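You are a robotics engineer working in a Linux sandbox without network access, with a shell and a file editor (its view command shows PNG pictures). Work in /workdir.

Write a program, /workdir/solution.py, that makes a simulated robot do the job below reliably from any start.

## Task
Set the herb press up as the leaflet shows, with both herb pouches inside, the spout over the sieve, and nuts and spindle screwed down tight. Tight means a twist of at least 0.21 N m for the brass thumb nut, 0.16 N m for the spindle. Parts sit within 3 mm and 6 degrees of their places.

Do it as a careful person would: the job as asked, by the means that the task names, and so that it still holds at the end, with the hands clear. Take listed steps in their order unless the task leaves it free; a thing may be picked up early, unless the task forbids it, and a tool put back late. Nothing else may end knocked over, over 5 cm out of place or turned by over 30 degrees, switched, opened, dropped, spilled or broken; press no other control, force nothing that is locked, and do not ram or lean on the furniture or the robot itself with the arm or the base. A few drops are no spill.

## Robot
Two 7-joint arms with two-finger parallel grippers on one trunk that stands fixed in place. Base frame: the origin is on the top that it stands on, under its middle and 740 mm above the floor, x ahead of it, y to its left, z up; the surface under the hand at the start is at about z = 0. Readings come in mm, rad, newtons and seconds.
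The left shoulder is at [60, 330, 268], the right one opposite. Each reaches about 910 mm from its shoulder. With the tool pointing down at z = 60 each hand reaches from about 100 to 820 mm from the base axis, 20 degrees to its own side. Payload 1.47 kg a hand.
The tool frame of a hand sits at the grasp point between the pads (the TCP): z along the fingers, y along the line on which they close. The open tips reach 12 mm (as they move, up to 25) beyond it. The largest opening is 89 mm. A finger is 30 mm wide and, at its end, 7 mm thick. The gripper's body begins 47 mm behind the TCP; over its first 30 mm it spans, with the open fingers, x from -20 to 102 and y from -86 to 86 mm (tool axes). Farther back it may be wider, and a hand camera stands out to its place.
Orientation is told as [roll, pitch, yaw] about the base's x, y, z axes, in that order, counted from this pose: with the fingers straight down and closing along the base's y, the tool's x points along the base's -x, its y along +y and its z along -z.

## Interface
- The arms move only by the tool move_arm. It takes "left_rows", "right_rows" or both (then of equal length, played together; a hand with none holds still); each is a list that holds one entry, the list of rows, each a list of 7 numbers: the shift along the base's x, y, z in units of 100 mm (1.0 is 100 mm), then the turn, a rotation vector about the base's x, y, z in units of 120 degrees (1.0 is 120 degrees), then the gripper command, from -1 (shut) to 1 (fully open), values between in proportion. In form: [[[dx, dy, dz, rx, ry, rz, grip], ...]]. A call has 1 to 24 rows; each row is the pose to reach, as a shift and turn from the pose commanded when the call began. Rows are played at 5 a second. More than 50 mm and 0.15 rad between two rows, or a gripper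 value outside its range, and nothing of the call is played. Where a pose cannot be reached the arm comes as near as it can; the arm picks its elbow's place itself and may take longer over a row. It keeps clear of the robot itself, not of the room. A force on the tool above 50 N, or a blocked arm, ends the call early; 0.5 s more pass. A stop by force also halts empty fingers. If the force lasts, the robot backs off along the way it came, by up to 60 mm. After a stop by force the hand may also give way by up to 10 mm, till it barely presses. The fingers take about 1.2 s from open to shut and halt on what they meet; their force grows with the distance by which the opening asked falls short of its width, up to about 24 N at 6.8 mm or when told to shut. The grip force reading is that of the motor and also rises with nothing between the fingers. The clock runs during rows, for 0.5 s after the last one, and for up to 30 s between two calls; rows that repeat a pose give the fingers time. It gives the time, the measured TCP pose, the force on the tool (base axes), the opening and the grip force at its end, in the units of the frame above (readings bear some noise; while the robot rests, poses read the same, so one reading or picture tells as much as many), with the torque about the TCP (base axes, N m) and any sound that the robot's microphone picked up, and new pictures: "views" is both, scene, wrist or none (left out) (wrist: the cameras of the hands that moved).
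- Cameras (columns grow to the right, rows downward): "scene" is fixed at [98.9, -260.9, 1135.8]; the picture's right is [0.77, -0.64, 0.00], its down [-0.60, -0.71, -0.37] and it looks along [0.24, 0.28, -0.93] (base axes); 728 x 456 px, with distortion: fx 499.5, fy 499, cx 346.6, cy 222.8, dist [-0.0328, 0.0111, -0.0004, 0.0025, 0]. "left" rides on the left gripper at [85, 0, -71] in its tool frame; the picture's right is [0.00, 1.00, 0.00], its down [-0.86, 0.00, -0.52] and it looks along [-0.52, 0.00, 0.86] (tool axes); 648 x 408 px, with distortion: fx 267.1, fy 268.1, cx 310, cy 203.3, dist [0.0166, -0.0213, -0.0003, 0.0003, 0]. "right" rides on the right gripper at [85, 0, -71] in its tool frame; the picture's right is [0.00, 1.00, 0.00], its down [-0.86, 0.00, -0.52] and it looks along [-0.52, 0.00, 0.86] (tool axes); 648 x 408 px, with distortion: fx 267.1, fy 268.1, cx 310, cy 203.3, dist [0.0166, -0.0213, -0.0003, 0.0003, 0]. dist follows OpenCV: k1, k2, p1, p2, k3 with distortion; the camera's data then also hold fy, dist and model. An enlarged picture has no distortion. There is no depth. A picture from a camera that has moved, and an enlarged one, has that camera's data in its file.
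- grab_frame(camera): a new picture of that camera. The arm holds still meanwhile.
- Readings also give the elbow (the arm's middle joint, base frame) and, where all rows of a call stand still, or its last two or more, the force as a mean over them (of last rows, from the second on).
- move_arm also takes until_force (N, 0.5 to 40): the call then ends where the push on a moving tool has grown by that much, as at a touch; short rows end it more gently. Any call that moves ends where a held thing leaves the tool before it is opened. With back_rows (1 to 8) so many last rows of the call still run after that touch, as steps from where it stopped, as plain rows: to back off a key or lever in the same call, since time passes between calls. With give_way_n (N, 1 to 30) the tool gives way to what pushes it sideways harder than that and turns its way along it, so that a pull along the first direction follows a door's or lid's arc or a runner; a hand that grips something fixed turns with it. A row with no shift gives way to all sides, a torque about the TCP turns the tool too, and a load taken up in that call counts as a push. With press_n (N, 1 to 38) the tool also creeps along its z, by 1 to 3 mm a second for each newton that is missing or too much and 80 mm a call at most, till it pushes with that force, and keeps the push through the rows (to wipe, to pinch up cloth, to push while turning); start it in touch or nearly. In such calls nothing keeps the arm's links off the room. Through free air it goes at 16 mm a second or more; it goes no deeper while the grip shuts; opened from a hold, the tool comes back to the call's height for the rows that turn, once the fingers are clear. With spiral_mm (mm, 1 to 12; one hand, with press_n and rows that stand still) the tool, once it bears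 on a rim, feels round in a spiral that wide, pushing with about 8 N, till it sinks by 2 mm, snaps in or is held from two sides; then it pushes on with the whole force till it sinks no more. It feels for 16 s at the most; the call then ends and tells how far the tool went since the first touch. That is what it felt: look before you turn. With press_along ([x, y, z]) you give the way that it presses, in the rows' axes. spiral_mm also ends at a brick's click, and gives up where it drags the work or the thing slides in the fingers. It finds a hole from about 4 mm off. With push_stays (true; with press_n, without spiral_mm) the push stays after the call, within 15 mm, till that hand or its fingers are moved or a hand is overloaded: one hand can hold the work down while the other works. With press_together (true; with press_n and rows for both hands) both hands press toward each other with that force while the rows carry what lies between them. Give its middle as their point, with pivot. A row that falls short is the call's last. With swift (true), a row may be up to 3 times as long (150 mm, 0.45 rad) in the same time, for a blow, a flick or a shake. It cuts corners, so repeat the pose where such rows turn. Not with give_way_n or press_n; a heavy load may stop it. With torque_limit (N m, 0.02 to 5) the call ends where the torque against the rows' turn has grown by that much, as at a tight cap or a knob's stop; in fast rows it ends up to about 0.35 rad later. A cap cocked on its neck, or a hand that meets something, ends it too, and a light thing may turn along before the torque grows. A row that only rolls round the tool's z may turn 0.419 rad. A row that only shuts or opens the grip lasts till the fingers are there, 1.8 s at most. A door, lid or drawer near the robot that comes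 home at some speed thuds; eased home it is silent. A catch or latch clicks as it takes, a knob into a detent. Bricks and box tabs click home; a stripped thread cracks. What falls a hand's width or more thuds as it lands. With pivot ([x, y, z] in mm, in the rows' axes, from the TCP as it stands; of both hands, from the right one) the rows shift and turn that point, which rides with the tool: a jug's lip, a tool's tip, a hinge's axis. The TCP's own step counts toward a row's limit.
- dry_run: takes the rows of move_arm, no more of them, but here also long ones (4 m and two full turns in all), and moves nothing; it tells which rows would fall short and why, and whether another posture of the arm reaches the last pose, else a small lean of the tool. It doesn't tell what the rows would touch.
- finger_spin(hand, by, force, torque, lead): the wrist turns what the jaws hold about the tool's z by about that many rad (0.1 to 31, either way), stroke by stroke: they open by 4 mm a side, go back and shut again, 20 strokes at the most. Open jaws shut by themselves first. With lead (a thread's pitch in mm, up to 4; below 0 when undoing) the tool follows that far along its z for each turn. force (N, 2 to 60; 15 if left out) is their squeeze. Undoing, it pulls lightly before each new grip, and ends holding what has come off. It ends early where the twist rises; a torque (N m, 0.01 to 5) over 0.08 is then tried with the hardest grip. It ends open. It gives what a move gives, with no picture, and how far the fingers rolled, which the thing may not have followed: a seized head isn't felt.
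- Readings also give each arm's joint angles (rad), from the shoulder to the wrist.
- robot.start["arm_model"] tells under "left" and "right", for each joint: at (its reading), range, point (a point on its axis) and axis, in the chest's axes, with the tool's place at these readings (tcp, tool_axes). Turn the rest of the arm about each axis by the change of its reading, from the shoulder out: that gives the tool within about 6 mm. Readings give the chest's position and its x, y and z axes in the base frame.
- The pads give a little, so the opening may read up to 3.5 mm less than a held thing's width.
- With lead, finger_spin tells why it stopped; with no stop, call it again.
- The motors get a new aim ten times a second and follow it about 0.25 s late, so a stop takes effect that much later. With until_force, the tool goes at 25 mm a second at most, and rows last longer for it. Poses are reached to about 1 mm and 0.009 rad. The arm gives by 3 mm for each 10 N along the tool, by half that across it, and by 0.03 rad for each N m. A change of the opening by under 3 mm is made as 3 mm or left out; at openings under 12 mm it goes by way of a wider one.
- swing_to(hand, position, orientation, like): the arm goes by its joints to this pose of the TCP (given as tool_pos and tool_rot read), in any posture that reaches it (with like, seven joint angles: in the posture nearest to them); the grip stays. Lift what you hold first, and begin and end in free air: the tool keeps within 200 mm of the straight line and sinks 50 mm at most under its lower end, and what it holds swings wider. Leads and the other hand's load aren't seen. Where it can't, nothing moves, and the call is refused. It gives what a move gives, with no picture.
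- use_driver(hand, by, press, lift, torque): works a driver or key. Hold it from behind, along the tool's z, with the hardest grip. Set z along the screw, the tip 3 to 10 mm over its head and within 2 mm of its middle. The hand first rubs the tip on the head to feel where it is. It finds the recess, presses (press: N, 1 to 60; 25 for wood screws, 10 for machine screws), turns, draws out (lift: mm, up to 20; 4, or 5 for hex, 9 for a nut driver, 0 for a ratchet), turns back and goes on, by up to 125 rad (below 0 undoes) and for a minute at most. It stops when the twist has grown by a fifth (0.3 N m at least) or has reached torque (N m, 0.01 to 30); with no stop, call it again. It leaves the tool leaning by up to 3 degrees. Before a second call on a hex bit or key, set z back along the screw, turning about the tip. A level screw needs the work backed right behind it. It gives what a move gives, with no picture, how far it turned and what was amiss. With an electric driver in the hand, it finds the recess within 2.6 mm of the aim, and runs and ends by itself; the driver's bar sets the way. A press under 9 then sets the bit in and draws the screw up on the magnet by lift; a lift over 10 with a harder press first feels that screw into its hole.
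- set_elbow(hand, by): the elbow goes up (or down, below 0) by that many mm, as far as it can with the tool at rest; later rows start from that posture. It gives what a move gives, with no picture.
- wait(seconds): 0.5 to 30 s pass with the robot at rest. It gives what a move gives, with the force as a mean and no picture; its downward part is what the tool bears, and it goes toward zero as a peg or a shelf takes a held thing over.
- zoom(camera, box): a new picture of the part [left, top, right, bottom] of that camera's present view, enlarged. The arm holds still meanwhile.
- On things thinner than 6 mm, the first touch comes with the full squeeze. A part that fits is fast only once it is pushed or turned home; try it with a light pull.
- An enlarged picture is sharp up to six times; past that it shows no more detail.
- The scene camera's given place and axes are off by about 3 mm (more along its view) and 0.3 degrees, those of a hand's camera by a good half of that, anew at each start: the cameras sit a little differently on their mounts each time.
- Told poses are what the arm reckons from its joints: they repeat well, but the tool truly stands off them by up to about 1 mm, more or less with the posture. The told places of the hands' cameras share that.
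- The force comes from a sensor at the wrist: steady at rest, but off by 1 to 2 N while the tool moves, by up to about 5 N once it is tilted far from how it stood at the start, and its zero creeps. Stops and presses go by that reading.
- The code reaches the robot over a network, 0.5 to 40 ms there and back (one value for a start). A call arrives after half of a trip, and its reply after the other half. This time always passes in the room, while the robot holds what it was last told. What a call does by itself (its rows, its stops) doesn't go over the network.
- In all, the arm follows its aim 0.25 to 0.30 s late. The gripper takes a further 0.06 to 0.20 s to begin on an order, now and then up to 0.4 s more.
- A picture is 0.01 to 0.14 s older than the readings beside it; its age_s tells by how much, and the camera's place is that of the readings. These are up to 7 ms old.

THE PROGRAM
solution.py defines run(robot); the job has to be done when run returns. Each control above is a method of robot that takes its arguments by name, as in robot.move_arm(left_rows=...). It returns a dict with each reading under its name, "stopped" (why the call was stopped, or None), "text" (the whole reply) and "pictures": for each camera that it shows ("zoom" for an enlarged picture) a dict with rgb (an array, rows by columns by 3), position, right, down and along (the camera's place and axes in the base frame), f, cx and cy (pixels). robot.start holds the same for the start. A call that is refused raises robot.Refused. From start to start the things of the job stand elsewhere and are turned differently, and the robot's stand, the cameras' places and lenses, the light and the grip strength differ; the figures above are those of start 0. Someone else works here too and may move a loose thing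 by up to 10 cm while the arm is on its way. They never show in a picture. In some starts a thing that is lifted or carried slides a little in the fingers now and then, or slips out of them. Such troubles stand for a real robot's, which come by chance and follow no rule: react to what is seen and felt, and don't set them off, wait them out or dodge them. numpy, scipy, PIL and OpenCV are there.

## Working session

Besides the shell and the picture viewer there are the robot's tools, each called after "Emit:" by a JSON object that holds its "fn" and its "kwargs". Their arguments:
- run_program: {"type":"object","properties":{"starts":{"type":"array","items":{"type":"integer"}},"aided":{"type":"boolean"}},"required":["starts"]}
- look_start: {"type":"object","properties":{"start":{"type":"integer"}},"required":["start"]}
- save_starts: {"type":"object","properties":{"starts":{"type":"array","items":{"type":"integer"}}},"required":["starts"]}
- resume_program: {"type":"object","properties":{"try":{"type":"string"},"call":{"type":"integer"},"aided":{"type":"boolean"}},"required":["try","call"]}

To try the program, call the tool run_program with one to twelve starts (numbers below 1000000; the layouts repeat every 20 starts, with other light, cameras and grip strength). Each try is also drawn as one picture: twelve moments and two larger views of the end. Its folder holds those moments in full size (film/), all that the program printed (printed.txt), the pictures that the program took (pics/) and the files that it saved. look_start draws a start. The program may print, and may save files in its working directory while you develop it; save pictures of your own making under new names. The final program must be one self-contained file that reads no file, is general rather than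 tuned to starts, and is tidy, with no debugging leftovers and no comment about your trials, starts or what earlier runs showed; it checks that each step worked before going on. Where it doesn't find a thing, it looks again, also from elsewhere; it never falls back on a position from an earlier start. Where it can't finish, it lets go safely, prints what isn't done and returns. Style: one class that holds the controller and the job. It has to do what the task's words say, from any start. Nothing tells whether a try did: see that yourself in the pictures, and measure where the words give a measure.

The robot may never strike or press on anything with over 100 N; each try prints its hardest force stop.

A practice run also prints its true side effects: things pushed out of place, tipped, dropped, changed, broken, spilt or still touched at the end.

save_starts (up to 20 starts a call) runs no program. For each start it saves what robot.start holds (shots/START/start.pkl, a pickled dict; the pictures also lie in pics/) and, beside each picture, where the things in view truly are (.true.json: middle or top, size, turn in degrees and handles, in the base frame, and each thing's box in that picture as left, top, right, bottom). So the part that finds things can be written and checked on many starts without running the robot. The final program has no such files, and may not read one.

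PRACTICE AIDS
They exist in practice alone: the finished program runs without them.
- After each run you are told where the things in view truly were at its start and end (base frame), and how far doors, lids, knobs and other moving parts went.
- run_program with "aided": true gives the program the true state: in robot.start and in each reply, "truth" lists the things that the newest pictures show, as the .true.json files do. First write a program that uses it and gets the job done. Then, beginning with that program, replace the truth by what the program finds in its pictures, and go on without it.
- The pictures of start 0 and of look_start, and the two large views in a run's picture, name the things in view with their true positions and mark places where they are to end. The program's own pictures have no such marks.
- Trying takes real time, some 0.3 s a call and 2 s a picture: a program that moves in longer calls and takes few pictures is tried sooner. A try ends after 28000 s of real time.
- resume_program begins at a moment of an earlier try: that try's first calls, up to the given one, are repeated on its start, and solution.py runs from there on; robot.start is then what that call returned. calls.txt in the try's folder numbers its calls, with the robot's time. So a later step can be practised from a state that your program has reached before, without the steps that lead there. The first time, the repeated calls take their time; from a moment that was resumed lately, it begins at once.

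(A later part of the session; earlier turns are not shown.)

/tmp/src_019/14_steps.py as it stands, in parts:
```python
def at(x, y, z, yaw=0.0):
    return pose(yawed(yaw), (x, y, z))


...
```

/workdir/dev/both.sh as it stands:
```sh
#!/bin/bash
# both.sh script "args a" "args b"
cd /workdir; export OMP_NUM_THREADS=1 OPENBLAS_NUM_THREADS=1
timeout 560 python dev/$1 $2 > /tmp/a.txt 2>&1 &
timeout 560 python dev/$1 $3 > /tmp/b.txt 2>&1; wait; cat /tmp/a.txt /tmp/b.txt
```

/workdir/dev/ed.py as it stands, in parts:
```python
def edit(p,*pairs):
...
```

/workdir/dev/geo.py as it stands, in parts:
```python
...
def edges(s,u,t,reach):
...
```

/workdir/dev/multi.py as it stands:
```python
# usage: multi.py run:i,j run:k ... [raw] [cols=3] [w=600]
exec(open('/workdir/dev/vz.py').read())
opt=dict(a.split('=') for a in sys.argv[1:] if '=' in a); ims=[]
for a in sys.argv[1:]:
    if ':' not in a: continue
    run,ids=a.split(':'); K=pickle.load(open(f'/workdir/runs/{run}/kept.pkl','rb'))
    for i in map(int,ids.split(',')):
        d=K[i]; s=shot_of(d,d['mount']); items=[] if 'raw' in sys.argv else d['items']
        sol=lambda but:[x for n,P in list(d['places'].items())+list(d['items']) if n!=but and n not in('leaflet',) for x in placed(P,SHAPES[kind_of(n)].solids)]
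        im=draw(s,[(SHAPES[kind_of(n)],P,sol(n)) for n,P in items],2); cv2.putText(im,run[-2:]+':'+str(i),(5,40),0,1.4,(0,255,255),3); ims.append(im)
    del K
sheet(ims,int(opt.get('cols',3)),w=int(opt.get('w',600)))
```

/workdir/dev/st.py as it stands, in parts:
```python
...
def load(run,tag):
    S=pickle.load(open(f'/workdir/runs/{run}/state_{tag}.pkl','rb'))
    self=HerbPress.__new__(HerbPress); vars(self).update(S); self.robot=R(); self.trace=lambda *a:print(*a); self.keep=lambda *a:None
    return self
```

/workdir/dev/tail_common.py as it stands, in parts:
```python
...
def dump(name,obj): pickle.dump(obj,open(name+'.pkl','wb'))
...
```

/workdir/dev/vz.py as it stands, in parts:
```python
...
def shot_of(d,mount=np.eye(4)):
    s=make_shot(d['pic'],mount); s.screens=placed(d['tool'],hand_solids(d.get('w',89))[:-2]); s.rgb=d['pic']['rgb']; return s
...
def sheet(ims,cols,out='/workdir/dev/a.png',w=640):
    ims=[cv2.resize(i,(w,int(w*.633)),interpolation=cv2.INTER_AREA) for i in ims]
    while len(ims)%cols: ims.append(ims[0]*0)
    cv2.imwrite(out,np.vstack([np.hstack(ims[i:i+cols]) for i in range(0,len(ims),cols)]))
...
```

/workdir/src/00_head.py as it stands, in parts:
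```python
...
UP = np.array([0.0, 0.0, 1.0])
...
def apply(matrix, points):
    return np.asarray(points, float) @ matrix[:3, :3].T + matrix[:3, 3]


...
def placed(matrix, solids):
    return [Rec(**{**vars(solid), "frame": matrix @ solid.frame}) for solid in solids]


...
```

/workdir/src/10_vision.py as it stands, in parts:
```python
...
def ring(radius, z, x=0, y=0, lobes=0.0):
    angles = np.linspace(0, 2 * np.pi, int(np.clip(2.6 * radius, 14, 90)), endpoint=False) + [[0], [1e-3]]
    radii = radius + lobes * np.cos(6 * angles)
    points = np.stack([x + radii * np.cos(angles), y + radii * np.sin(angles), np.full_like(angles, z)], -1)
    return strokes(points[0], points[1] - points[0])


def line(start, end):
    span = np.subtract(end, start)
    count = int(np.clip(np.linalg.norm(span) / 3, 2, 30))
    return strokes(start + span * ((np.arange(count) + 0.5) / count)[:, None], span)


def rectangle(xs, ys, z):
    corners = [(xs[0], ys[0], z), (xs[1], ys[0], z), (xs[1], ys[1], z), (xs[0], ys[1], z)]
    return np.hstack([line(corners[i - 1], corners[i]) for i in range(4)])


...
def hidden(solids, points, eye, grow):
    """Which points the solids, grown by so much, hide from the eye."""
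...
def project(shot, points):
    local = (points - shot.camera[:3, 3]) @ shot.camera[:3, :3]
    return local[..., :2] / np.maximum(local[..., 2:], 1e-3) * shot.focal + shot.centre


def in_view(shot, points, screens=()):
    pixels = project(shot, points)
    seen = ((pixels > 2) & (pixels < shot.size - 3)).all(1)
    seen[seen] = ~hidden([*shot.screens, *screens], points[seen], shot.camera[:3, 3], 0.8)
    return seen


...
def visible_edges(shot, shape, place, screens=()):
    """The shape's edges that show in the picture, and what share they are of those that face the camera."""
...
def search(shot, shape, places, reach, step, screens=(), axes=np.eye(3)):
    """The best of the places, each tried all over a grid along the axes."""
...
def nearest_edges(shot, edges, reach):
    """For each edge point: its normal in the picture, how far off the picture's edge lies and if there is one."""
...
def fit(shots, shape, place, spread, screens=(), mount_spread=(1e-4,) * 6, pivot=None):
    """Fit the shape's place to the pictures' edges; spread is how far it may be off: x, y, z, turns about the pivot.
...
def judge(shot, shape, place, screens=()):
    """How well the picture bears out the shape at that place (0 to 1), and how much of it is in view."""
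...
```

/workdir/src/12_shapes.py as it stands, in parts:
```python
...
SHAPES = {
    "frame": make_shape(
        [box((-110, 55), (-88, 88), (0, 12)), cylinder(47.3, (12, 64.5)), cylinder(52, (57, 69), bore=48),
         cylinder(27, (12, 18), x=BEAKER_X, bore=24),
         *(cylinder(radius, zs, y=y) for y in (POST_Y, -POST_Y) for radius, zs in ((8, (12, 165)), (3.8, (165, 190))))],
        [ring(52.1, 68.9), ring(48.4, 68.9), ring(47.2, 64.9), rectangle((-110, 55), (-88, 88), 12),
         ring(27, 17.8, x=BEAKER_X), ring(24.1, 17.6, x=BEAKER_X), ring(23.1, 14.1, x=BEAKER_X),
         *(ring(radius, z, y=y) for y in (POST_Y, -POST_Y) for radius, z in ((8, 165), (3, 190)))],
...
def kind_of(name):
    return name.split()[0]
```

View /workdir/dev/a.png

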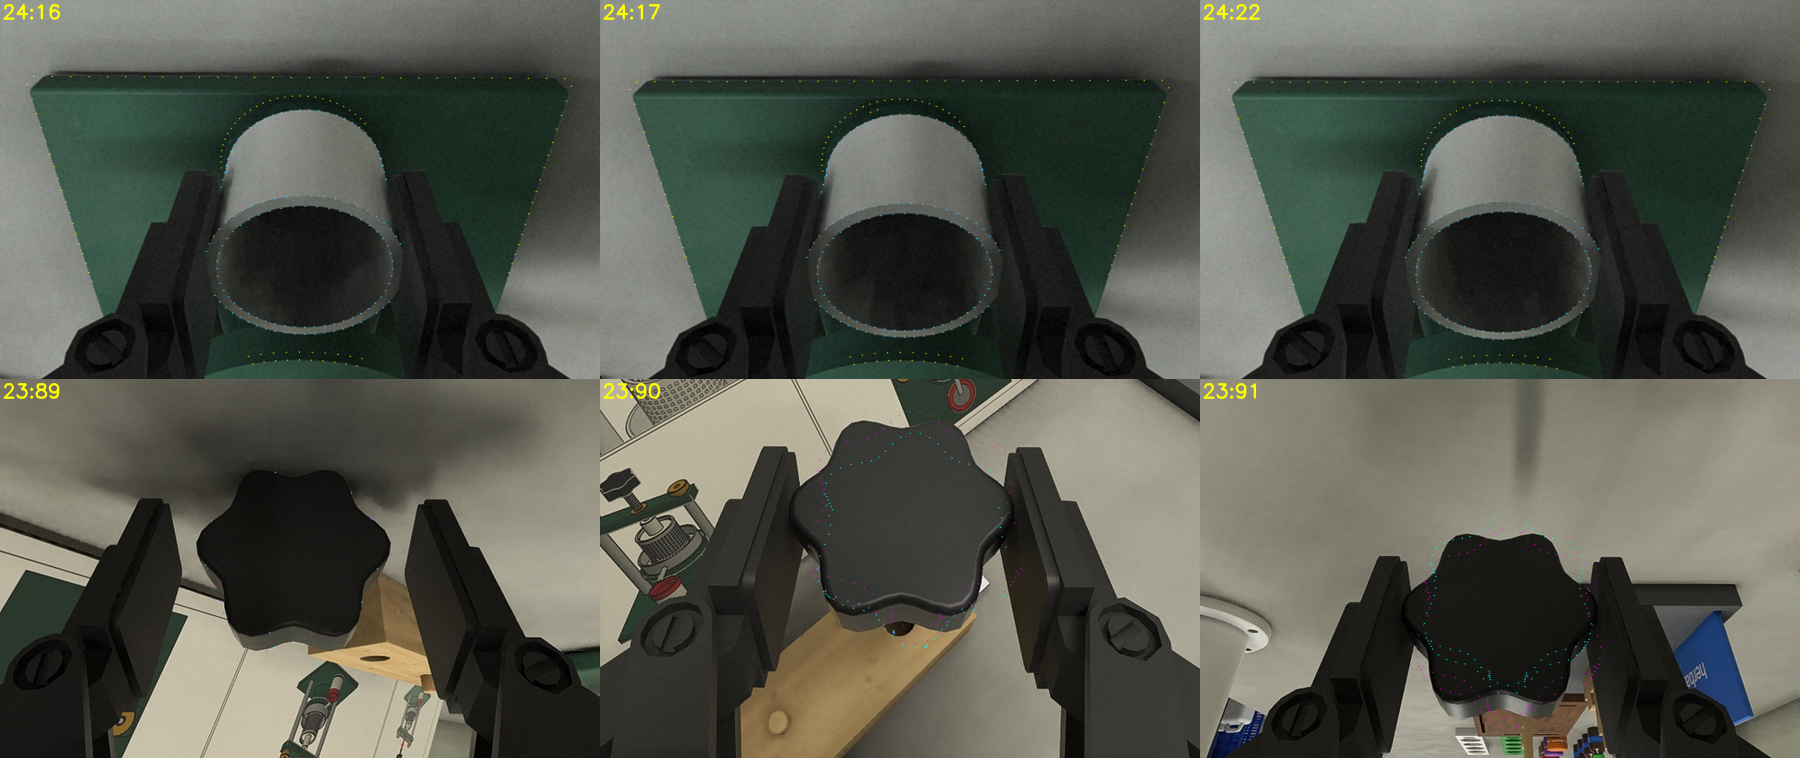

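```bash
cd /workdir && cat dev/vz.py && cat > dev/an30.py <<'E'
# collect the shots in which the frame was sighted (small crops are not needed: keep indices) and show errors
exec(open('/workdir/dev/vz.py').read())
import glob
for run in sys.argv[1:]:
    K=pickle.load(open(f'/workdir/runs/{run}/kept.pkl','rb')); out=[]; F=None
    for i,d in enumerate(K):
        for n,P in d['items']:
            if n=='frame':
                if F is None: F=np.array([np.round((P[0,3]-46)/50)*50+46,np.round((P[1,3]+10)/50)*50-10])
                e=P[:2,3]-F; out.append(f"{d['hand'][0]}{e[0]:+.1f},{e[1]:+.1f}"+('!' if np.hypot(*e)>2.2 else ''))
    print(run,' '.join(out[2:3]+out[5:]),flush=True); del K
E
dev/both.sh an30.py "$(cd runs; ls -d 020_* | head -6)" "$(cd runs; ls -d 020_* | tail -6)"
```

```text
import sys,time,pickle,glob
sys.path.insert(0,'/workdir/dev')
for f in sorted(glob.glob('/workdir/src/[01]*.py')): exec(open(f).read())
np.set_printoptions(precision=2,suppress=True,linewidth=170)
from data import *
def shot_of(d,mount=np.eye(4)):
    s=make_shot(d['pic'],mount); s.screens=placed(d['tool'],hand_solids(d.get('w',89))[:-2]); s.rgb=d['pic']['rgb']; return s
def draw(s,items,k=1,crop=None):
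    im=cv2.resize(s.rgb[:,:,::-1],None,fx=k,fy=k,interpolation=cv2.INTER_CUBIC); U=[]
    for j,(shape,place,*scr) in enumerate(items):
        e,_=visible_edges(s,shape,place,*scr); u=project(s,apply(place,e[0])); U.append(u)
        for p in u: cv2.circle(im,tuple(np.round(((p+.5)*k-.5)*16).astype(int)),10,[(255,0,255),(255,255,0),(0,255,255),(0,0,255)][j%4],-1,cv2.LINE_AA,4)
    if crop and len(np.vstack(U)):
        U=np.vstack(U)*k; c=(U.max(0)+U.min(0))/2; r=max(np.ptp(U,axis=0)/[1.58,1])*.6
        M=np.array([[1,0,-c[0]+r*1.58],[0,1,-c[1]+r]],float); im=cv2.warpAffine(im,M,(int(r*3.16),int(r*2)))
    return im
def sheet(ims,cols,out='/workdir/dev/a.png',w=640):
    ims=[cv2.resize(i,(w,int(w*.633)),interpolation=cv2.INTER_AREA) for i in ims]
    while len(ims)%cols: ims.append(ims[0]*0)
    cv2.imwrite(out,np.vstack([np.hstack(ims[i:i+cols]) for i in range(0,len(ims),cols)]))
def rest_of(t):
    k=t['kind']; c=t['c']
    if k=='spindle':
        if t['tilt']<20: return pose(np.eye(3),[c[0],c[1],4])
        return None
    if k=='crossbar': return pose(yawed(t['yaw']+np.pi/2),[c[0],c[1],0])
    if k=='leaflet': return pose(yawed(t['yaw']+np.pi/2),[c[0]-96,c[1],0])
    return pose(yawed(t['yaw']),[c[0],c[1],30 if k=='nut' else 0])
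020_start1 l-0.1,-0.4 r-0.1,+0.2 r+0.3,+0.5 r+0.4,+0.2 l+0.6,-0.6 l+0.3,-0.4 r-0.4,-0.2 r-0.4,+0.0 l-0.1,+0.2 l+0.2,+0.1 l-0.3,-0.2 l-0.1,-0.1 r-0.3,+0.1 r-0.3,+0.0 l-0.1,-0.0 l-0.0,-0.1 r-0.3,+0.0 r-0.3,-0.2 l+0.6,-0.8 l-0.1,-0.9 r-0.7,-0.0 r-0.3,-0.4 r-0.4,-0.1 r-0.5,-0.0 r-0.5,-0.3 r+0.1,-0.1 r-0.1,+0.1 r-0.3,+0.1 r-0.3,-0.3 r-0.4,-0.1 r-0.2,-0.2 r-0.2,+0.1
020_start23 l-0.4,+0.1 r-0.7,-0.1 r-4.4,+0.1! r-4.4,+0.1! r-4.4,-0.1! r-0.2,+0.0 l+0.2,+0.5 l+0.2,+0.8 l-0.4,+0.7 l-0.3,+0.7 l+0.2,+0.7 l-0.1,+0.5 l-0.4,+0.6 l-0.2,+0.5 l-0.3,+0.4 l-0.3,+0.4 l-0.3,+0.5 l-0.3,+0.4 l-0.4,+0.3 l-0.4,+0.4 l-0.1,-0.1 l-0.6,-0.3 l-1.2,-0.2 l-0.7,+0.3 l-0.8,+0.1 l-0.9,+0.1 r-0.9,-0.1 r-0.6,-0.3 r-0.8,-0.4 r-0.6,+0.1 l-0.2,+0.1 l-0.6,+0.1 l-0.6,+0.2 l-0.6,+0.1 l-0.6,+0.2 l-0.6,-0.0 l-0.7,+0.2 l-0.7,+0.1
020_start24 l-0.4,+0.5 r-1.7,+0.6 l-3.4,+0.7! l-3.7,+0.7! l-3.6,+0.5! l-3.9,+0.9! l-4.0,+0.9! l-3.9,+0.7! l+0.6,+0.6 l+0.5,+0.5 l+0.4,+0.6 l-0.6,+1.0 l-0.4,+1.0 l-0.4,+0.7 l-0.6,+0.8 l-0.6,+1.0 l-0.5,+0.8 r-1.6,+0.4 r-1.5,+0.5 r-1.4,+0.5 r-1.6,+0.6 r-1.4,+0.5 r-1.5,+0.5 r-1.3,-0.1 r-1.7,+0.4 r-2.0,+0.4 r-2.0,+0.4 r-1.7,+0.6 r-2.1,+0.9! r-1.5,+0.2 r-1.7,+0.2 r-1.6,+0.4 r-1.6,+0.3 r-2.4,+0.5! r-1.7,+0.4 l-0.5,+0.8 l-0.5,+0.5
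020_start26 l+0.4,-0.1 r+0.5,+0.7 r+0.9,+0.4 r+0.9,+0.2 r+0.9,+0.4 r+0.9,+0.6 r+0.3,+0.3 r+0.3,+0.5 r+0.4,+0.5 r+0.2,+0.5 r+0.6,+0.8 r+0.3,+0.7 l+0.7,-0.4 l+0.8,-0.6 l+0.5,-0.3 l+0.6,-0.6 l+0.5,-0.3 l+0.7,-0.4 l+1.1,-0.1 l+0.7,+0.1 l+0.5,+0.0 l+0.3,-0.2 l+0.8,+0.1 l+0.8,+0.2 r+0.4,+0.4 r+0.6,+0.7 r+0.4,+0.5 r+0.4,+0.8 r+0.3,+0.8 r+0.5,+1.0 r+0.6,+0.9 r+0.3,+0.8
020_start30 l+0.4,-0.6 r+1.0,+0.3 l+0.7,-0.3 l+1.1,-0.4 l+0.2,-0.2 l+0.2,-0.3 l-0.0,+0.0 l-0.2,-0.1 l-0.1,+0.1 l+0.1,+0.1 l+0.1,+0.0 l+0.1,-0.3 l+0.3,-0.0 l+0.2,-0.2 l+0.2,-0.1 l+0.3,-0.2 l+0.0,-0.0 l+0.3,+0.1 r+0.9,+0.8 r+0.7,+0.7 r+0.2,+0.2 r+0.7,-0.4 l+0.1,-0.4 l+0.4,-0.0 l+0.3,-0.6 l+0.1,-0.3 l+0.4,-0.6 l+0.6,-0.6 r+0.4,+0.1 r+0.9,-0.1 r+0.5,-0.2 r+0.8,-0.2
020_start32 l-0.4,-2.3! r-0.4,-0.6 l+1.8,+0.1 l+1.3,-0.5 r-0.4,-0.2 r-0.3,-0.6 r-0.8,-0.9 r-0.9,-0.7 r-0.8,-0.5 r-0.5,-0.7 r-0.7,-0.9 r-0.7,-0.6 r-1.1,-0.9 r-0.7,-0.6 l-0.2,+0.5 l-0.0,+0.3 l-0.5,+0.1 l-0.6,+0.4 l-0.2,-0.1 l-0.1,+0.3 r-1.3,-0.6 r-1.1,-0.8 l+0.4,-0.3 l-0.2,+0.1 l-0.2,-2.1 l+0.6,-1.4 l+0.6,-0.5 l+0.1,-0.2 r-1.4,-0.8 r-1.0,-1.1 r-0.6,-1.2 r-0.3,-0.6
020_start34 l-0.6,+0.0 r-0.6,+1.5 r+1.6,-0.4 r+1.4,+0.1 r+1.6,+0.1 r+1.4,+0.1 r-0.6,-0.1 r+0.7,-0.1 l-0.5,-0.1 l-0.3,-0.3 l+0.1,-0.6 l-0.3,-0.1 l-0.1,-0.1 l-0.5,-0.3 l+0.0,-0.4 l-0.3,-0.0 l-0.4,-0.5 l-0.1,+0.1 r+0.4,-0.2 r+0.3,-0.4 r+1.1,+0.7 r+0.2,+1.3 r+0.3,+1.3 r-0.8,+1.2 r+0.4,+0.6 r-0.6,+1.4 r-1.1,+1.3 r-1.6,-0.2 r+0.7,+0.8 r-0.1,+1.4 r-1.2,+0.9 r-1.1,-0.2
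020_start35 l+1.0,-0.9 r+0.5,+0.2 l+1.0,-1.0 l+1.1,-0.8 l+1.3,-1.0 l+1.0,-0.8 r-0.0,+0.8 r-0.1,+0.6 r-0.0,+0.3 r-0.0,+0.3 r+0.1,+0.3 r+0.3,+0.5 r+0.3,+0.3 r+0.2,+0.2 r+0.1,+0.4 r+0.3,+0.0 r+0.2,+0.1 r+0.2,+0.2 r+0.6,+0.1 r+0.3,-0.0 r+0.2,+0.3 r+0.3,-0.0 r+0.4,-0.1 r+0.7,+0.1 r-0.6,-0.2 r-0.1,-0.1 r-0.3,-0.3 r-0.2,-0.1
020_start36 l+0.8,-0.6 r+0.1,+0.6 r+0.6,+0.4 r+0.9,+0.5 r+0.5,+0.2 r+0.5,+0.2 l+0.6,-0.7 l+0.7,-0.4 l+0.5,-1.0 l+0.4,-0.7 l+0.3,-1.1 l+0.7,-1.0 l+0.7,-0.9 l+0.8,-0.7 l+0.6,-0.6 l+0.7,-0.8 l+0.9,-0.6 l+0.5,-0.8 r-0.0,+1.1 r-0.4,+0.7 r+0.1,+0.3 r+0.2,+0.8 l+0.7,-0.6 l+0.9,-0.2 r-0.3,+0.5 r-0.3,+0.5 r-0.4,+0.5 r-0.3,+1.0 r-0.5,+0.5 r-0.3,+0.8 r-0.3,+0.6 r-0.2,+0.9
020_start37 l-0.7,-0.1 r-0.3,-0.0 r+0.2,-0.2 r+0.2,-0.3 r+0.3,-0.6 r+0.1,-0.2 r-0.5,-0.4 r-0.1,-0.3 r-0.8,-0.3 r+0.2,-0.2 r+0.1,-0.4 r-0.1,-0.1 r+0.1,+0.1 r-0.3,-0.2 r-0.2,-0.0 r-0.2,-0.1 r-0.1,-0.2 r-0.1,-0.0 r-0.2,+0.4 r-0.3,+0.2 r-0.6,-0.1 r-0.4,+0.1 r-0.2,-0.0 r-0.2,-0.1 r-0.3,-0.3 r-0.3,-0.2 r-0.4,-0.2 r-0.2,+0.1 r-0.6,+0.0 r-0.6,+0.1 r-0.6,+0.1 r-0.5,-0.2
020_start38 l+0.3,-0.5 r+0.2,-0.7 r+0.7,-0.9 r+0.8,-0.6 r+1.1,-0.8 r+0.6,-1.0 l-0.5,-0.8 l+0.2,-0.4 l+0.4,-0.7 l-0.0,-0.4 r+0.4,-0.8 r+0.4,-0.8 r+0.7,-0.7 r+0.3,-0.8 l+0.1,-0.3 l+0.1,-0.4 r+0.2,-0.8 r+0.6,-1.0 r+0.1,-0.4 r-0.2,-0.6 r-0.2,-0.7 r-0.2,-0.2 l+0.3,-0.9 l+0.3,-0.6
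020_start39 l+1.7,-0.8 r+0.6,-0.2 l+2.2,-0.6! l+1.8,-0.7 r+0.3,-0.2 r+0.6,-0.1 r+0.1,+0.3 r+0.3,-0.1 r+0.5,+0.2 r+0.5,+0.2 r+0.7,+0.3 r+0.4,+0.0 r+0.4,-0.1 r+0.6,-0.0 r+0.4,+0.1 r+0.5,-0.0 r+0.4,+0.1 r+0.5,-0.0 r+1.0,-0.2 r+0.5,-0.3 r+0.3,-0.1 r+0.6,-0.2 r+0.4,-0.1 r+0.7,+0.2 r+0.1,-0.2 r+0.2,-0.1 r+0.5,-0.2 r+0.3,+0.1 r-0.1,-0.2 r+0.2,-0.3 r+0.4,-0.1 r+0.8,-0.1
```

```bash
cd /workdir && cat > dev/fr_set.py <<'E'
exec(open('/workdir/dev/vz.py').read())
import os; os.makedirs('/workdir/dev/frs',exist_ok=True)
for run in sys.argv[1:]:
    K=pickle.load(open(f'/workdir/runs/{run}/kept.pkl','rb')); out=[]; F=None; n0=0
    for i,d in enumerate(K):
        for n,P in d['items']:
            if n=='frame':
                if F is None: F=np.array([np.round((P[0,3]-46)/50)*50+46,np.round((P[1,3]+10)/50)*50-10])
                n0+=1
                if n0>6 and (n0<13 or n0%3==0): out.append(dict(d,F=F,i=i,run=run))
    pickle.dump(out,open(f'/workdir/dev/frs/{run}.pkl','wb')); del K
E
dev/both.sh fr_set.py "$(cd runs; ls -d 019_*)" "$(cd runs; ls -d 020_*)"; du -sh dev/frs; df -h /workdir | tail -1
cat > dev/an31.py <<'E'
exec(open('/workdir/dev/vz.py').read())
ims=[]
for run in ('020_start24','020_start23','020_start26','020_start36'):
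    d=pickle.load(open(f'/workdir/dev/frs/{run}.pkl','rb'))[0]; s=shot_of(d,d['mount']); F=at(*d['F'],0)
    s.rgb=(255*(s.rgb/255.)**0.6).astype(np.uint8)
    im=cv2.resize(s.rgb[:,:,::-1],None,fx=3,fy=3,interpolation=cv2.INTER_CUBIC)
    for z,c in ((0,(0,0,255)),(12,(0,255,255))):
        for p in project(s,apply(F,rectangle((-110,55),(-88,88),z)[0])): cv2.circle(im,tuple(np.round(((p+.5)*3-.5)*16).astype(int)),24,c,-1,cv2.LINE_AA,4)
    ims.append(im)
sheet(ims,2,w=950)
E
python dev/an31.py
```

```text
245M	dev/frs
/dev/vda        252G  8.0G   74G  10% /
```

View /workdir/dev/a.png

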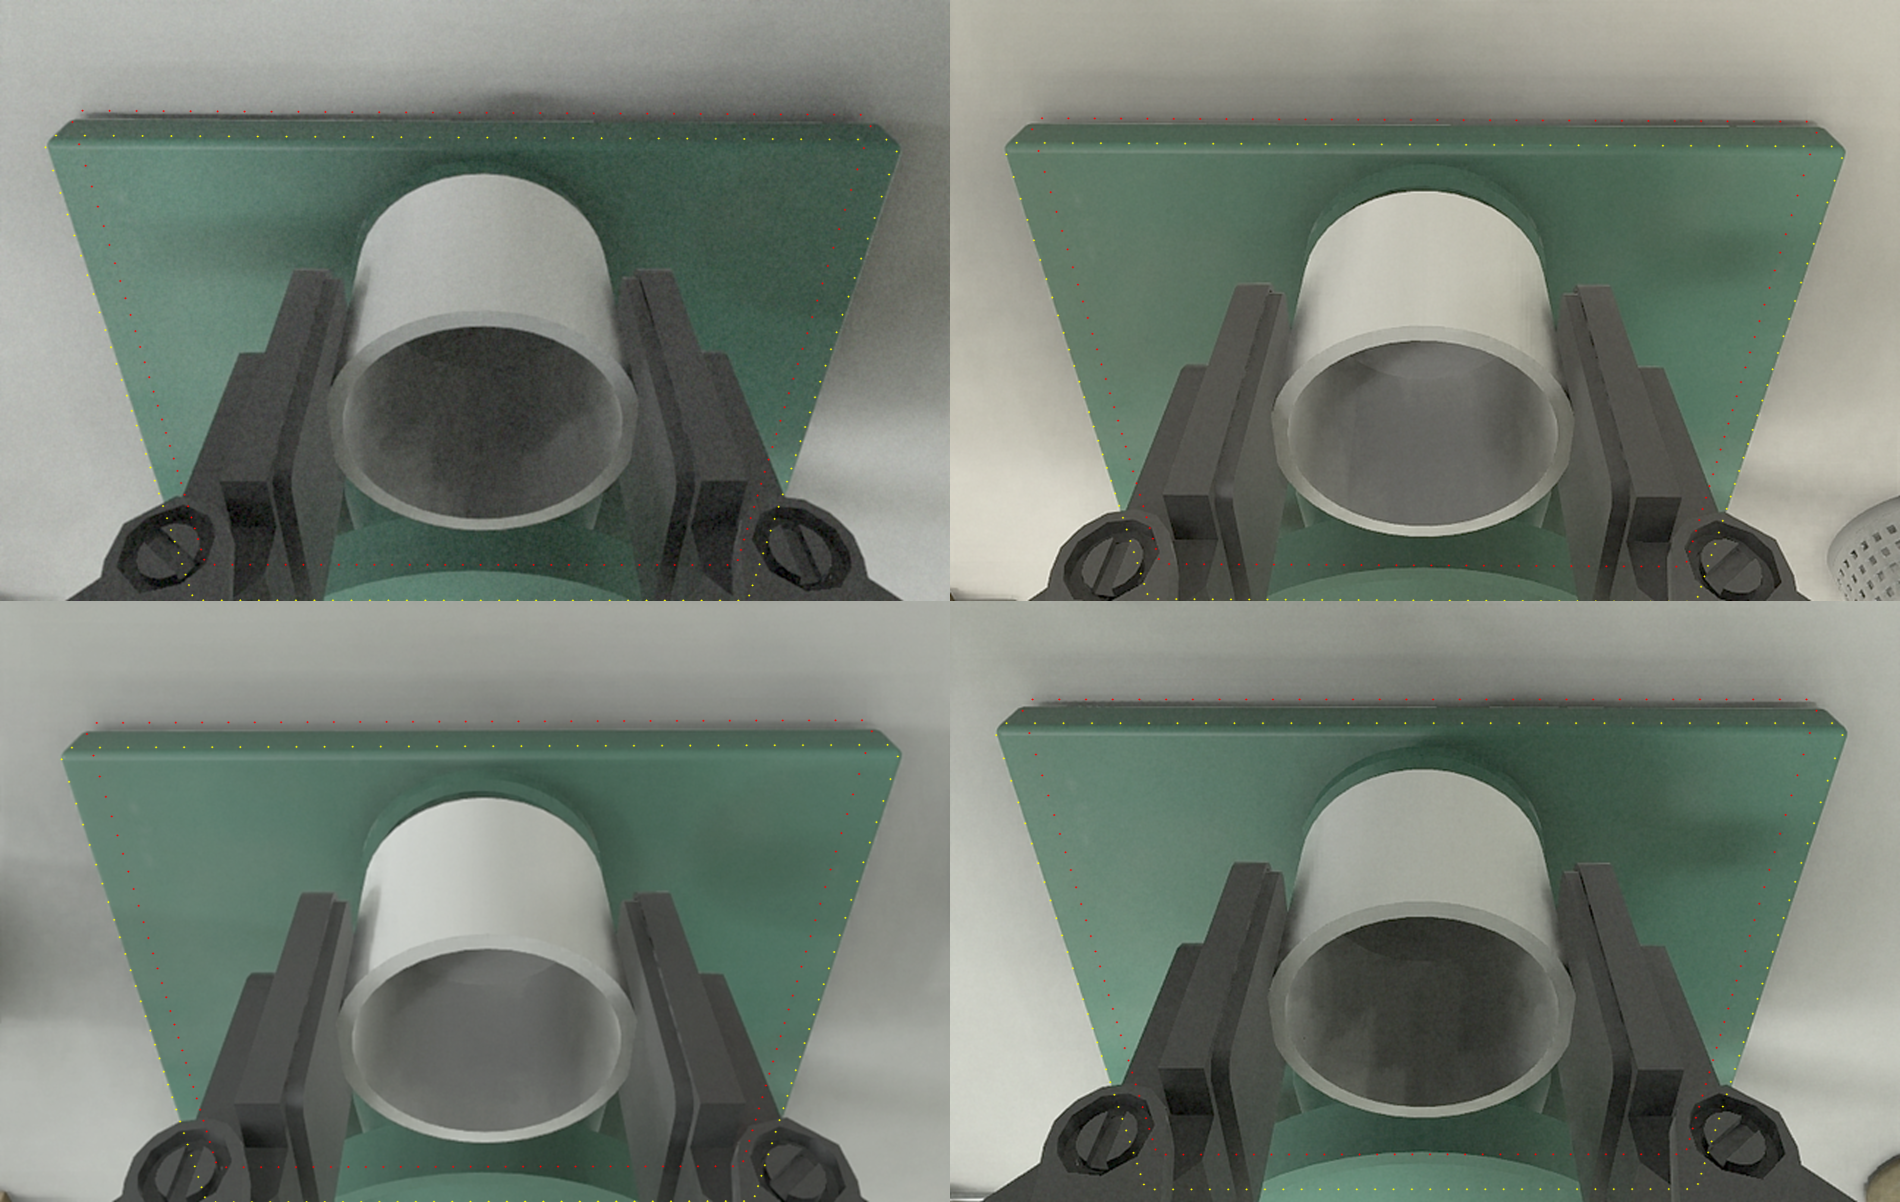

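```bash
cd /workdir && cat > dev/an32.py <<'E'
exec(open('/workdir/dev/vz.py').read())
import copy
S=SHAPES['frame']; R=copy.copy(S); R.edges=[e for i,e in enumerate(S.edges) if i!=3]
rows=[]
def scr_of(d):
    out=[x for n,P in d['places'].items() if n not in('frame','leaflet') for x in placed(P,SHAPES[kind_of(n)].solids)]
    if d['held']: out+=placed(d['tool']@d['held']['place'],SHAPES[kind_of(d['held']['name'])].solids)
    return out
for f in sorted(glob.glob('/workdir/dev/frs/*.pkl'))[int(sys.argv[1])::2]:
    for d in pickle.load(open(f,'rb')):
        s=shot_of(d,d['mount']); scr=scr_of(d); F=at(*d['F'],0)
        F=fit([s],R,search(s,R,[F],(1.5,1.5,0),.5,scr),(1.5,1.5,.3,.002,.002,.005),scr); sc,sh=judge(s,R,F,scr)
        if sc<0.6 or visible_edges(s,R,F,scr)[0].shape[1]<90: continue
        eye=apply(np.linalg.inv(F),s.camera[:3,3])
        for side,(n,lim,span) in enumerate((([-1,0,0],110,(-75,75)),([1,0,0],55,(-75,75)),([0,1,0],88,(-100,45)),([0,-1,0],88,(-100,45)))):
            n=np.array(n,float); t=np.abs(n[[1,0,2]]); out=eye@n-lim; z=3 if out>0 else 11
            e=line(n*lim+t*span[0]+z*UP,n*lim+t*span[1]+z*UP); W=apply(F,e)
            ok=in_view(s,W[0],scr+placed(F,S.solids[1:]))
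            if ok.sum()<6: continue
            W=W[:,ok]; nn,off,fd=nearest_edges(s,W,5); per=((project(s,W[0]+F[:3,:3]@n)-project(s,W[0]))*nn).sum(1)
            if fd.sum()>4: rows.append((side,out/(eye[2]-z),np.median((off/per)[fd])))
pickle.dump(rows,open(f'/tmp/rows{sys.argv[1]}.pkl','wb'))
E
dev/both.sh an32.py 0 1; python - <<'E'
import pickle,numpy as np
r=np.array(pickle.load(open('/tmp/rows0.pkl','rb'))+pickle.load(open('/tmp/rows1.pkl','rb')))
for side in range(4):
    for lo,hi in zip(np.arange(-1,.9,.15),np.arange(-.85,1.1,.15)):
        m=(r[:,0]==side)&(r[:,1]>lo)&(r[:,1]<=hi)
        if m.sum()>2: print(side,round((lo+hi)/2,2),m.sum(),np.percentile(r[m,2],[25,50,75]).round(2))
E
```

```text
0 -0.62 22 [0.82 0.9  0.97]
0 -0.47 26 [0.54 0.71 0.87]
0 -0.32 49 [0.36 0.52 0.65]
0 -0.17 19 [0.37 0.44 0.5 ]
0 0.43 13 [0.2  0.28 0.39]
1 -0.32 13 [0.14 0.16 0.24]
1 -0.17 37 [0.02 0.14 0.38]
1 -0.02 74 [-0.17 -0.09 -0.02]
1 0.13 6 [0.47 0.55 0.66]
2 -0.77 15 [0.9  0.99 1.04]
2 -0.62 38 [0.57 0.84 0.97]
2 -0.47 69 [0.45 0.61 0.78]
2 -0.32 14 [0.46 0.53 0.6 ]
2 -0.17 22 [0.16 0.31 0.4 ]
2 -0.02 19 [-0.02  0.2   0.35]
3 -0.77 5 [0.88 0.91 1.02]
3 -0.62 36 [0.78 0.96 1.06]
3 -0.47 66 [0.69 0.78 0.84]
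3 -0.32 7 [0.07 0.3  0.46]
3 -0.17 24 [0.2  0.28 0.4 ]
3 -0.02 12 [0.17 0.46 0.56]
3 0.13 14 [-0.15 -0.02  0.21]
```

```bash
cd /workdir && cat > dev/an33.py <<'E'
exec(open('/workdir/dev/vz.py').read())
import copy
S=SHAPES['frame']; A=copy.copy(S); A.edges=S.edges+[rectangle((-110,55),(-88,88),2.3)]
def scr_of(d):
    out=[x for n,P in d['places'].items() if n not in('frame','leaflet') for x in placed(P,SHAPES[kind_of(n)].solids)]
    if d['held']: out+=placed(d['tool']@d['held']['place'],SHAPES[kind_of(d['held']['name'])].solids)
    return out
for f in sorted(glob.glob('/workdir/dev/frs/*.pkl'))[int(sys.argv[1])::2]:
    for d in pickle.load(open(f,'rb'))[:5]:
        s=shot_of(d,d['mount']); scr=scr_of(d); F0=at(*d['F'],0); eye=apply(np.linalg.inv(F0),s.camera[:3,3])
        if eye[0]>-115: continue
        B=copy.copy(A); top=S.edges[3]; B.edges=[e for i,e in enumerate(A.edges) if i!=3]+[top[:,~hidden(S.solids[:1],top[0],2*top[0]-eye,-.35)]]
        out=[]
        for M in (S,A,B):
            e=[]
            for dx in (-2.5,0,2.5):
                F=fit([s],M,search(s,M,[at(dx,0,0)@F0],(3.5,3.5,0),.5,scr),(1.5,1.5,.7,.002,.002,.01),scr); e.append(F[0,3]-F0[0,3])
            out.append(f"{np.round(e,1)} {judge(s,M,F,scr)[0]:.2f}")
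        print(d['run'],d['i'],d['hand'][0],'  '.join(out))
E
dev/both.sh an33.py 0 1
```

```text
019_start0 19 r [0.5 0.5 0.5] 0.73  [0.5 0.5 0.5] 0.77  [0.5 0.5 0.5] 0.76
019_start0 20 r [0.6 0.6 0.6] 0.79  [0.6 0.6 0.6] 0.79  [0.6 0.6 0.6] 0.80
019_start10 16 l [0.6 0.6 0.6] 0.70  [0.7 0.7 0.7] 0.69  [0.6 0.6 0.6] 0.67
019_start10 17 l [0.4 0.4 0.4] 0.82  [0.4 0.4 0.5] 0.82  [0.5 0.5 0.5] 0.82
019_start13 18 r [0.6 0.6 0.6] 0.77  [0.6 0.6 0.6] 0.71  [-0.8  1.   1. ] 0.66
019_start13 19 r [0.6 0.6 0.6] 0.78  [0.6 0.6 0.6] 0.78  [0.6 0.6 0.6] 0.78
019_start13 25 r [0.3 0.3 0.3] 0.78  [0.3 0.3 0.3] 0.74  [0.2 0.2 0.2] 0.76
019_start13 26 r [0.2 0.3 0.2] 0.81  [0.2 0.3 0.2] 0.81  [0.3 0.3 0.3] 0.81
019_start17 16 r [-4.3 -0.4 -0.4] 0.65  [0.1 0.1 0.1] 0.70  [0.1 0.1 0.1] 0.75
019_start17 17 r [0.3 0.3 0.3] 0.78  [0.3 0.3 0.3] 0.78  [0.3 0.3 0.3] 0.78
019_start17 23 r [0.3 0.3 0.3] 0.78  [0.3 0.3 0.3] 0.79  [0.3 0.3 0.3] 0.82
019_start17 24 r [-0.2 -0.2 -0.2] 0.78  [-0.2 -0.2 -0.2] 0.78  [-0.2 -0.2 -0.2] 0.78
019_start5 16 r [-3.1  1.2  1.2] 0.73  [-3.1  1.3  1.3] 0.73  [1.3 1.3 1.3] 0.72
019_start5 17 r [1.4 1.4 1.4] 0.81  [1.4 1.4 1.4] 0.81  [1.4 1.4 1.4] 0.81
019_start5 20 r [1.3 1.3 1.3] 0.74  [1.2 1.2 1.2] 0.75  [1.1 1.1 1.1] 0.80
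019_start5 21 r [0.8 0.8 0.8] 0.80  [0.8 0.8 0.8] 0.80  [0.8 0.8 0.8] 0.80
019_start8 16 l [0. 0. 0.] 0.75  [0. 0. 0.] 0.75  [0. 0. 0.] 0.77
019_start8 17 l [-0. -0. -0.] 0.83  [-0. -0. -0.] 0.83  [-0.1 -0.1 -0.1] 0.84
019_start8 41 l [-0.1 -0.1 -0.1] 0.84  [-0. -0. -0.] 0.81  [-0.1 -0.1 -0.1] 0.83
019_start8 42 l [-0. -0. -0.] 0.84  [-0. -0. -0.] 0.84  [-0. -0. -0.] 0.84
020_start1 21 r [0.2 0.2 0.2] 0.71  [0.3 0.3 0.3] 0.66  [0.3 0.3 0.3] 0.66
020_start1 22 r [0.4 0.4 0.4] 0.78  [0.4 0.4 0.4] 0.78  [0.4 0.4 0.4] 0.78
020_start1 25 l [0.7 0.7 0.7] 0.74  [0.6 0.6 0.6] 0.69  [ 0.6  0.6 -0.9] 0.60
020_start1 26 l [0.3 0.3 0.3] 0.76  [0.3 0.3 0.3] 0.75  [0.3 0.3 0.3] 0.76
020_start24 16 l [ 0.5 -3.4  0.5] 0.63  [0.5 0.5 0.5] 0.61  [0.5 0.5 0.5] 0.68
020_start24 17 l [-3.7 -3.7  0.3] 0.65  [0.2 0.2 0.2] 0.63  [0.2 0.2 0.2] 0.69
020_start24 18 l [ 0.6 -3.6  0.6] 0.67  [0.8 0.8 0.8] 0.65  [0.7 0.8 0.7] 0.70
020_start24 22 l [-3.9  2.8  0.7] 0.63  [0.9 0.9 0.9] 0.61  [0.9 0.2 0.2] 0.66
020_start24 23 l [0.7 0.5 0.5] 0.64  [0.9 0.9 0.9] 0.61  [0.9 0.1 0.1] 0.70
020_start30 16 l [0.7 0.7 0.8] 0.58  [0.8 0.8 0.9] 0.59  [0.8 0.8 0.8] 0.62
020_start30 17 l [1.  1.1 1.1] 0.76  [1.  1.1 1.1] 0.76  [1. 1. 1.] 0.76
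020_start34 19 r [-3.1  1.6  1.6] 0.65  [1.6 1.7 1.7] 0.67  [1.1 1.7 1.7] 0.64
020_start34 20 r [1.4 1.4 1.4] 0.81  [1.4 1.4 1.4] 0.81  [1.4 1.4 1.4] 0.81
020_start34 23 r [1.6 1.6 1.6] 0.81  [1.6 1.6 1.6] 0.82  [1.5 1.5 1.5] 0.83
020_start34 24 r [1.3 1.3 1.3] 0.82  [1.3 1.3 1.3] 0.82  [1.3 1.3 1.3] 0.82
020_start36 16 r [0.7 0.7 0.7] 0.73  [0.6 0.6 0.6] 0.66  [0.6 0.6 0.6] 0.70
020_start36 17 r [0.9 0.9 0.9] 0.81  [0.9 0.9 0.9] 0.81  [0.9 0.9 0.9] 0.81
020_start36 23 r [0.5 0.4 0.5] 0.75  [0.5 0.5 0.5] 0.74  [0.4 0.4 0.4] 0.78
020_start36 24 r [0.5 0.5 0.5] 0.80  [0.5 0.5 0.5] 0.80  [0.5 0.5 0.5] 0.80
020_start38 16 r [0.7 0.7 0.7] 0.72  [1.2 1.2 1.2] 0.69  [1.2 1.2 1.2] 0.64
020_start38 17 r [0.8 0.9 0.9] 0.78  [0.8 0.9 0.9] 0.78  [0.8 0.9 0.9] 0.78
020_start38 20 r [1.1 1.1 1.1] 0.81  [1.1 1.1 1.1] 0.81  [1. 1. 1.] 0.81
020_start38 21 r [0.6 0.6 0.6] 0.80  [0.6 0.6 0.6] 0.80  [0.6 0.6 0.6] 0.80
019_start11 16 l [0.3 0.3 0.2] 0.66  [0.4 0.4 0.4] 0.69  [0.4 0.4 0.4] 0.69
019_start11 17 l [0.2 0.2 0.2] 0.78  [0.2 0.2 0.2] 0.78  [0.2 0.2 0.2] 0.78
019_start11 23 l [0.2 0.2 0.2] 0.75  [0.3 0.3 0.3] 0.70  [0.3 0.3 0.3] 0.72
019_start11 24 l [-0.1 -0.1 -0.1] 0.73  [-0.1 -0.1 -0.1] 0.73  [-0.1 -0.1 -0.1] 0.73
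019_start16 16 r [-0.4 -0.4 -0.4] 0.65  [-0. -0. -0.] 0.69  [-0. -0. -0.] 0.73
019_start16 17 r [0.3 0.3 0.3] 0.77  [0.3 0.3 0.3] 0.77  [0.3 0.3 0.3] 0.77
019_start16 23 r [0.1 0.1 0.1] 0.72  [0.1 0.1 0.1] 0.73  [0.1 0.1 0.1] 0.75
019_start16 24 r [-0.2 -0.2 -0.2] 0.76  [-0.2 -0.1 -0.2] 0.76  [-0.2 -0.2 -0.2] 0.76
019_start2 16 r [0.3 0.3 0.3] 0.74  [0.4 0.4 0.4] 0.75  [0.4 0.4 0.4] 0.75
019_start2 17 r [0.5 0.5 0.5] 0.78  [0.5 0.5 0.5] 0.78  [0.5 0.5 0.5] 0.78
019_start2 20 r [0.2 0.2 0.2] 0.78  [0.3 0.3 0.3] 0.80  [0.2 0.2 0.2] 0.80
019_start2 21 r [0.1 0.1 0.1] 0.79  [0.1 0.1 0.1] 0.79  [0.1 0.1 0.1] 0.79
019_start7 16 l [1. 1. 1.] 0.70  [1. 1. 1.] 0.69  [0.9 1.  1. ] 0.70
019_start7 17 l [1.2 1.2 1.2] 0.83  [1.2 1.2 1.2] 0.82  [1.2 1.2 1.2] 0.83
019_start9 19 l [0.7 0.7 0.7] 0.72  [1. 1. 1.] 0.75  [0.7 0.7 0.7] 0.73
019_start9 20 l [0.6 0.6 0.6] 0.78  [0.6 0.6 0.6] 0.78  [0.6 0.6 0.6] 0.78
019_start9 23 l [0.7 0.7 0.7] 0.75  [0.7 0.7 0.7] 0.75  [0.7 0.7 0.7] 0.75
019_start9 24 l [0.5 0.5 0.5] 0.82  [0.5 0.5 0.5] 0.82  [0.5 0.5 0.5] 0.82
020_start23 18 r [-0.2 -0.1 -0.1] 0.67  [0.1 0.1 0.1] 0.67  [-0.  -0.1 -0. ] 0.68
020_start23 19 r [0. 0. 0.] 0.67  [0.3 0.3 0.3] 0.70  [0.3 0.3 0.3] 0.74
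020_start23 20 r [-4.4 -0.  -0. ] 0.67  [0.2 0.2 0.2] 0.68  [0.3 0.3 0.3] 0.70
020_start23 21 r [-0.1 -0.1 -0.1] 0.71  [-0. -0. -0.] 0.72  [-0.1 -0.1 -0.1] 0.77
020_start23 24 l [0.2 0.2 0.2] 0.74  [0.2 0.2 0.2] 0.71  [0.2 0.2 0.2] 0.74
020_start26 16 r [0.9 0.9 0.9] 0.73  [0.9 0.9 0.9] 0.77  [0.9 0.9 0.9] 0.75
020_start26 17 r [0.9 0.9 0.9] 0.77  [0.9 0.9 0.9] 0.78  [0.9 0.9 0.9] 0.78
020_start26 20 r [0.9 0.9 0.9] 0.78  [1. 1. 1.] 0.79  [0.9 0.9 0.9] 0.79
020_start26 21 r [0.9 0.9 0.9] 0.81  [0.9 0.9 0.9] 0.80  [0.9 0.9 0.9] 0.81
020_start32 16 l [-3.4  1.8  1.8] 0.64  [-3.4  1.6  1.6] 0.69  [-0.7  1.6  1.6] 0.64
020_start32 17 l [1.3 1.3 1.3] 0.80  [1.3 1.3 1.3] 0.80  [1.3 1.3 1.3] 0.80
020_start35 16 l [ 1.  -3.3  1. ] 0.67  [1.1 1.2 1.2] 0.68  [1.  1.2 1.2] 0.67
020_start35 17 l [1.1 1.2 1.1] 0.79  [1.1 1.2 1.2] 0.79  [1.1 1.1 1.2] 0.79
020_start35 20 l [1.3 1.3 1.3] 0.74  [1.3 1.3 1.3] 0.70  [1.3 1.3 6. ] 0.66
020_start35 21 l [1. 1. 1.] 0.76  [1. 1. 1.] 0.76  [1. 1. 1.] 0.76
020_start37 16 r [0.2 0.2 0.2] 0.70  [0.4 0.4 0.4] 0.74  [0.5 0.5 0.5] 0.77
020_start37 17 r [0.2 0.2 0.2] 0.79  [0.2 0.2 0.2] 0.79  [0.2 0.2 0.2] 0.79
020_start37 23 r [0.3 0.3 0.3] 0.80  [0.3 0.3 0.3] 0.80  [0.2 0.2 0.2] 0.81
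020_start37 24 r [0.1 0.1 0.1] 0.79  [0.1 0.2 0.1] 0.79  [0.1 0.1 0.1] 0.79
020_start39 16 l [-2.2  2.2  2.2] 0.72  [-2.2  2.3  2.3] 0.73  [0.6 2.3 2.3] 0.72
020_start39 17 l [1.8 1.8 1.8] 0.84  [1.8 1.8 1.8] 0.84  [1.8 1.8 1.8] 0.84
```

```bash
cd /workdir && python - <<'E'
exec(open('/workdir/dev/ed.py').read())
edit('src/12_shapes.py',("""ring(47.2, 64.9), rectangle((-110, 55), (-88, 88), 12),
""","""ring(47.2, 64.9), *(rectangle((-110, 55), (-88, 88), z) for z in (2.3, 12)),
"""))
E
cat dev/an27.py; python -c "
import json,glob
for t in json.load(open(glob.glob('shots/0/pics/*scene.true.json')[0])): print(t)" | cut -c1-260 | head -20; grep -h -B9 -A1 "seated pouch" runs/020_start37/log.txt | cut -c1-150
```

```text
exec(open('/workdir/dev/vz.py').read())
END={0:[(-2,-1),(2,-1)],10:[(0,0),(2,0)],16:[(-1,-1),(2,0)],17:[(0,1),None],2:[(0,1),(0,-2)],5:[(-1,-3),(-2,-1)],7:[(0,3),(-2,2)],8:[(-1,-3),None],9:[(-1,2),(2,-1)],11:[(-1,0),(-3,1)],13:[(-1,2),(-2,1)]}
ims=[]
for n in map(int,sys.argv[1:]):
    K=pickle.load(open(f'/workdir/runs/019_start{n}/kept.pkl','rb'))
    for k in (1,2):
        i=max(i for i,d in enumerate(K) if d['held'] and d['held']['name']==f'pouch {k}'); d=K[i]; e=END[n][k-1]
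        if e: print(n,k,d['hand'],'end in tool axes',(np.array([*e,0.])@d['tool'][:3,:3])[:2].round(1),'in hand',d['held']['place'][:3,3].round(1))
        if len(ims)<12:
            d=K[i+1]; s=shot_of(d,d['mount']); P=d['places']
            ims.append(draw(s,[(SHAPES['sleeve'],P['sleeve'])],2,crop=True))
    del K
sheet(ims,4,w=450)
time_s
things
318    grip 45.1 7.6 [-0.5 -0.3  0.3]
320    lifted 45.1 8.0 [-0.6 -0.1 -0.3]
326   [shot 44 ]
326    load [ 0.06 -0.22  0.5 ] [-0.07  0.62  0.  ] 0.62
326    frame [ 0.23  0.27 -0.02] 0.77
331    down [-0.2 -0.1  0. ] [-0.5  -0.26 -0.15] [-0.4  0.  -0.4] 45.1
335    let go 55.7 [-0.4  0.1 -0.2]
335   [shot 45 ]
335    frame [-0.48 -0.35 -0.35] 0.81
335    seated pouch 1 28 28
335 STEP pouch 2
--
347    lifted 45.9 9.9 [-0.3 -0.3 -0.2]
351   [shot 48 ]
351    alternative 0.52 0.6 [-1.96 -2.5  -2.78]
351    load [ 1.27  0.29 -0.07] [ 0.09 -0.15  0.  ] 0.52
351    frame [0.15 0.17 0.01] 0.76
357    down [-0.2 -0.1  0. ] [-0.03 -0.18  0.43] [-0.3 -0.2 -0.2] 45.9
361    let go 56.8 [-0.5  0.2 -0.1]
361   [shot 49 ]
361    frame [ 0.03 -0.05 -0.32] 0.79
361    seated pouch 2 46 46
361 STEP plunger
```

```bash
cd /workdir && python -c "
import json,glob
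for t in json.load(open(glob.glob('shots/0/pics/*scene.true.json')[0]))['things']: print(t)" | cut -c1-260 | grep -i "pouch\|sleeve\|disc\|plunger"; python dev/multi.py 020_start37:44,45,48,49 cols=2 w=900 raw
```

```text
{'name': 'drain disc', 'centre': [538.0, 318.0, 5.0], 'size': [49.0, 49.0, 9.0], 'yaw': 109.0, 'tilt': 0, 'foot_top_z': [0.0, 9.0], 'box': [326, 115, 345, 133]}
{'name': 'perforated sleeve', 'centre': [607.0, 117.0, 31.0], 'size': [58.0, 58.0, 62.0], 'yaw': -89.0, 'tilt': 0, 'foot_top_z': [0.0, 62.0], 'box': [395, 140, 421, 172]}
{'name': 'herb pouch', 'centre': [401.0, 357.0, 10.0], 'size': [47.0, 46.0, 20.0], 'yaw': 32.0, 'tilt': 0, 'foot_top_z': [0.0, 20.0], 'box': [276, 133, 294, 152]}
{'name': 'herb pouch', 'centre': [533.0, 46.0, 10.0], 'size': [47.0, 46.0, 20.0], 'yaw': -164.0, 'tilt': 0, 'foot_top_z': [0.0, 20.0], 'box': [395, 187, 414, 207]}
{'name': 'white plunger', 'centre': [89.0, -164.0, 18.0], 'size': [50.0, 50.0, 36.0], 'yaw': 125.0, 'tilt': 0, 'foot_top_z': [0.0, 36.0], 'box': [304, 374, 328, 398]}
```

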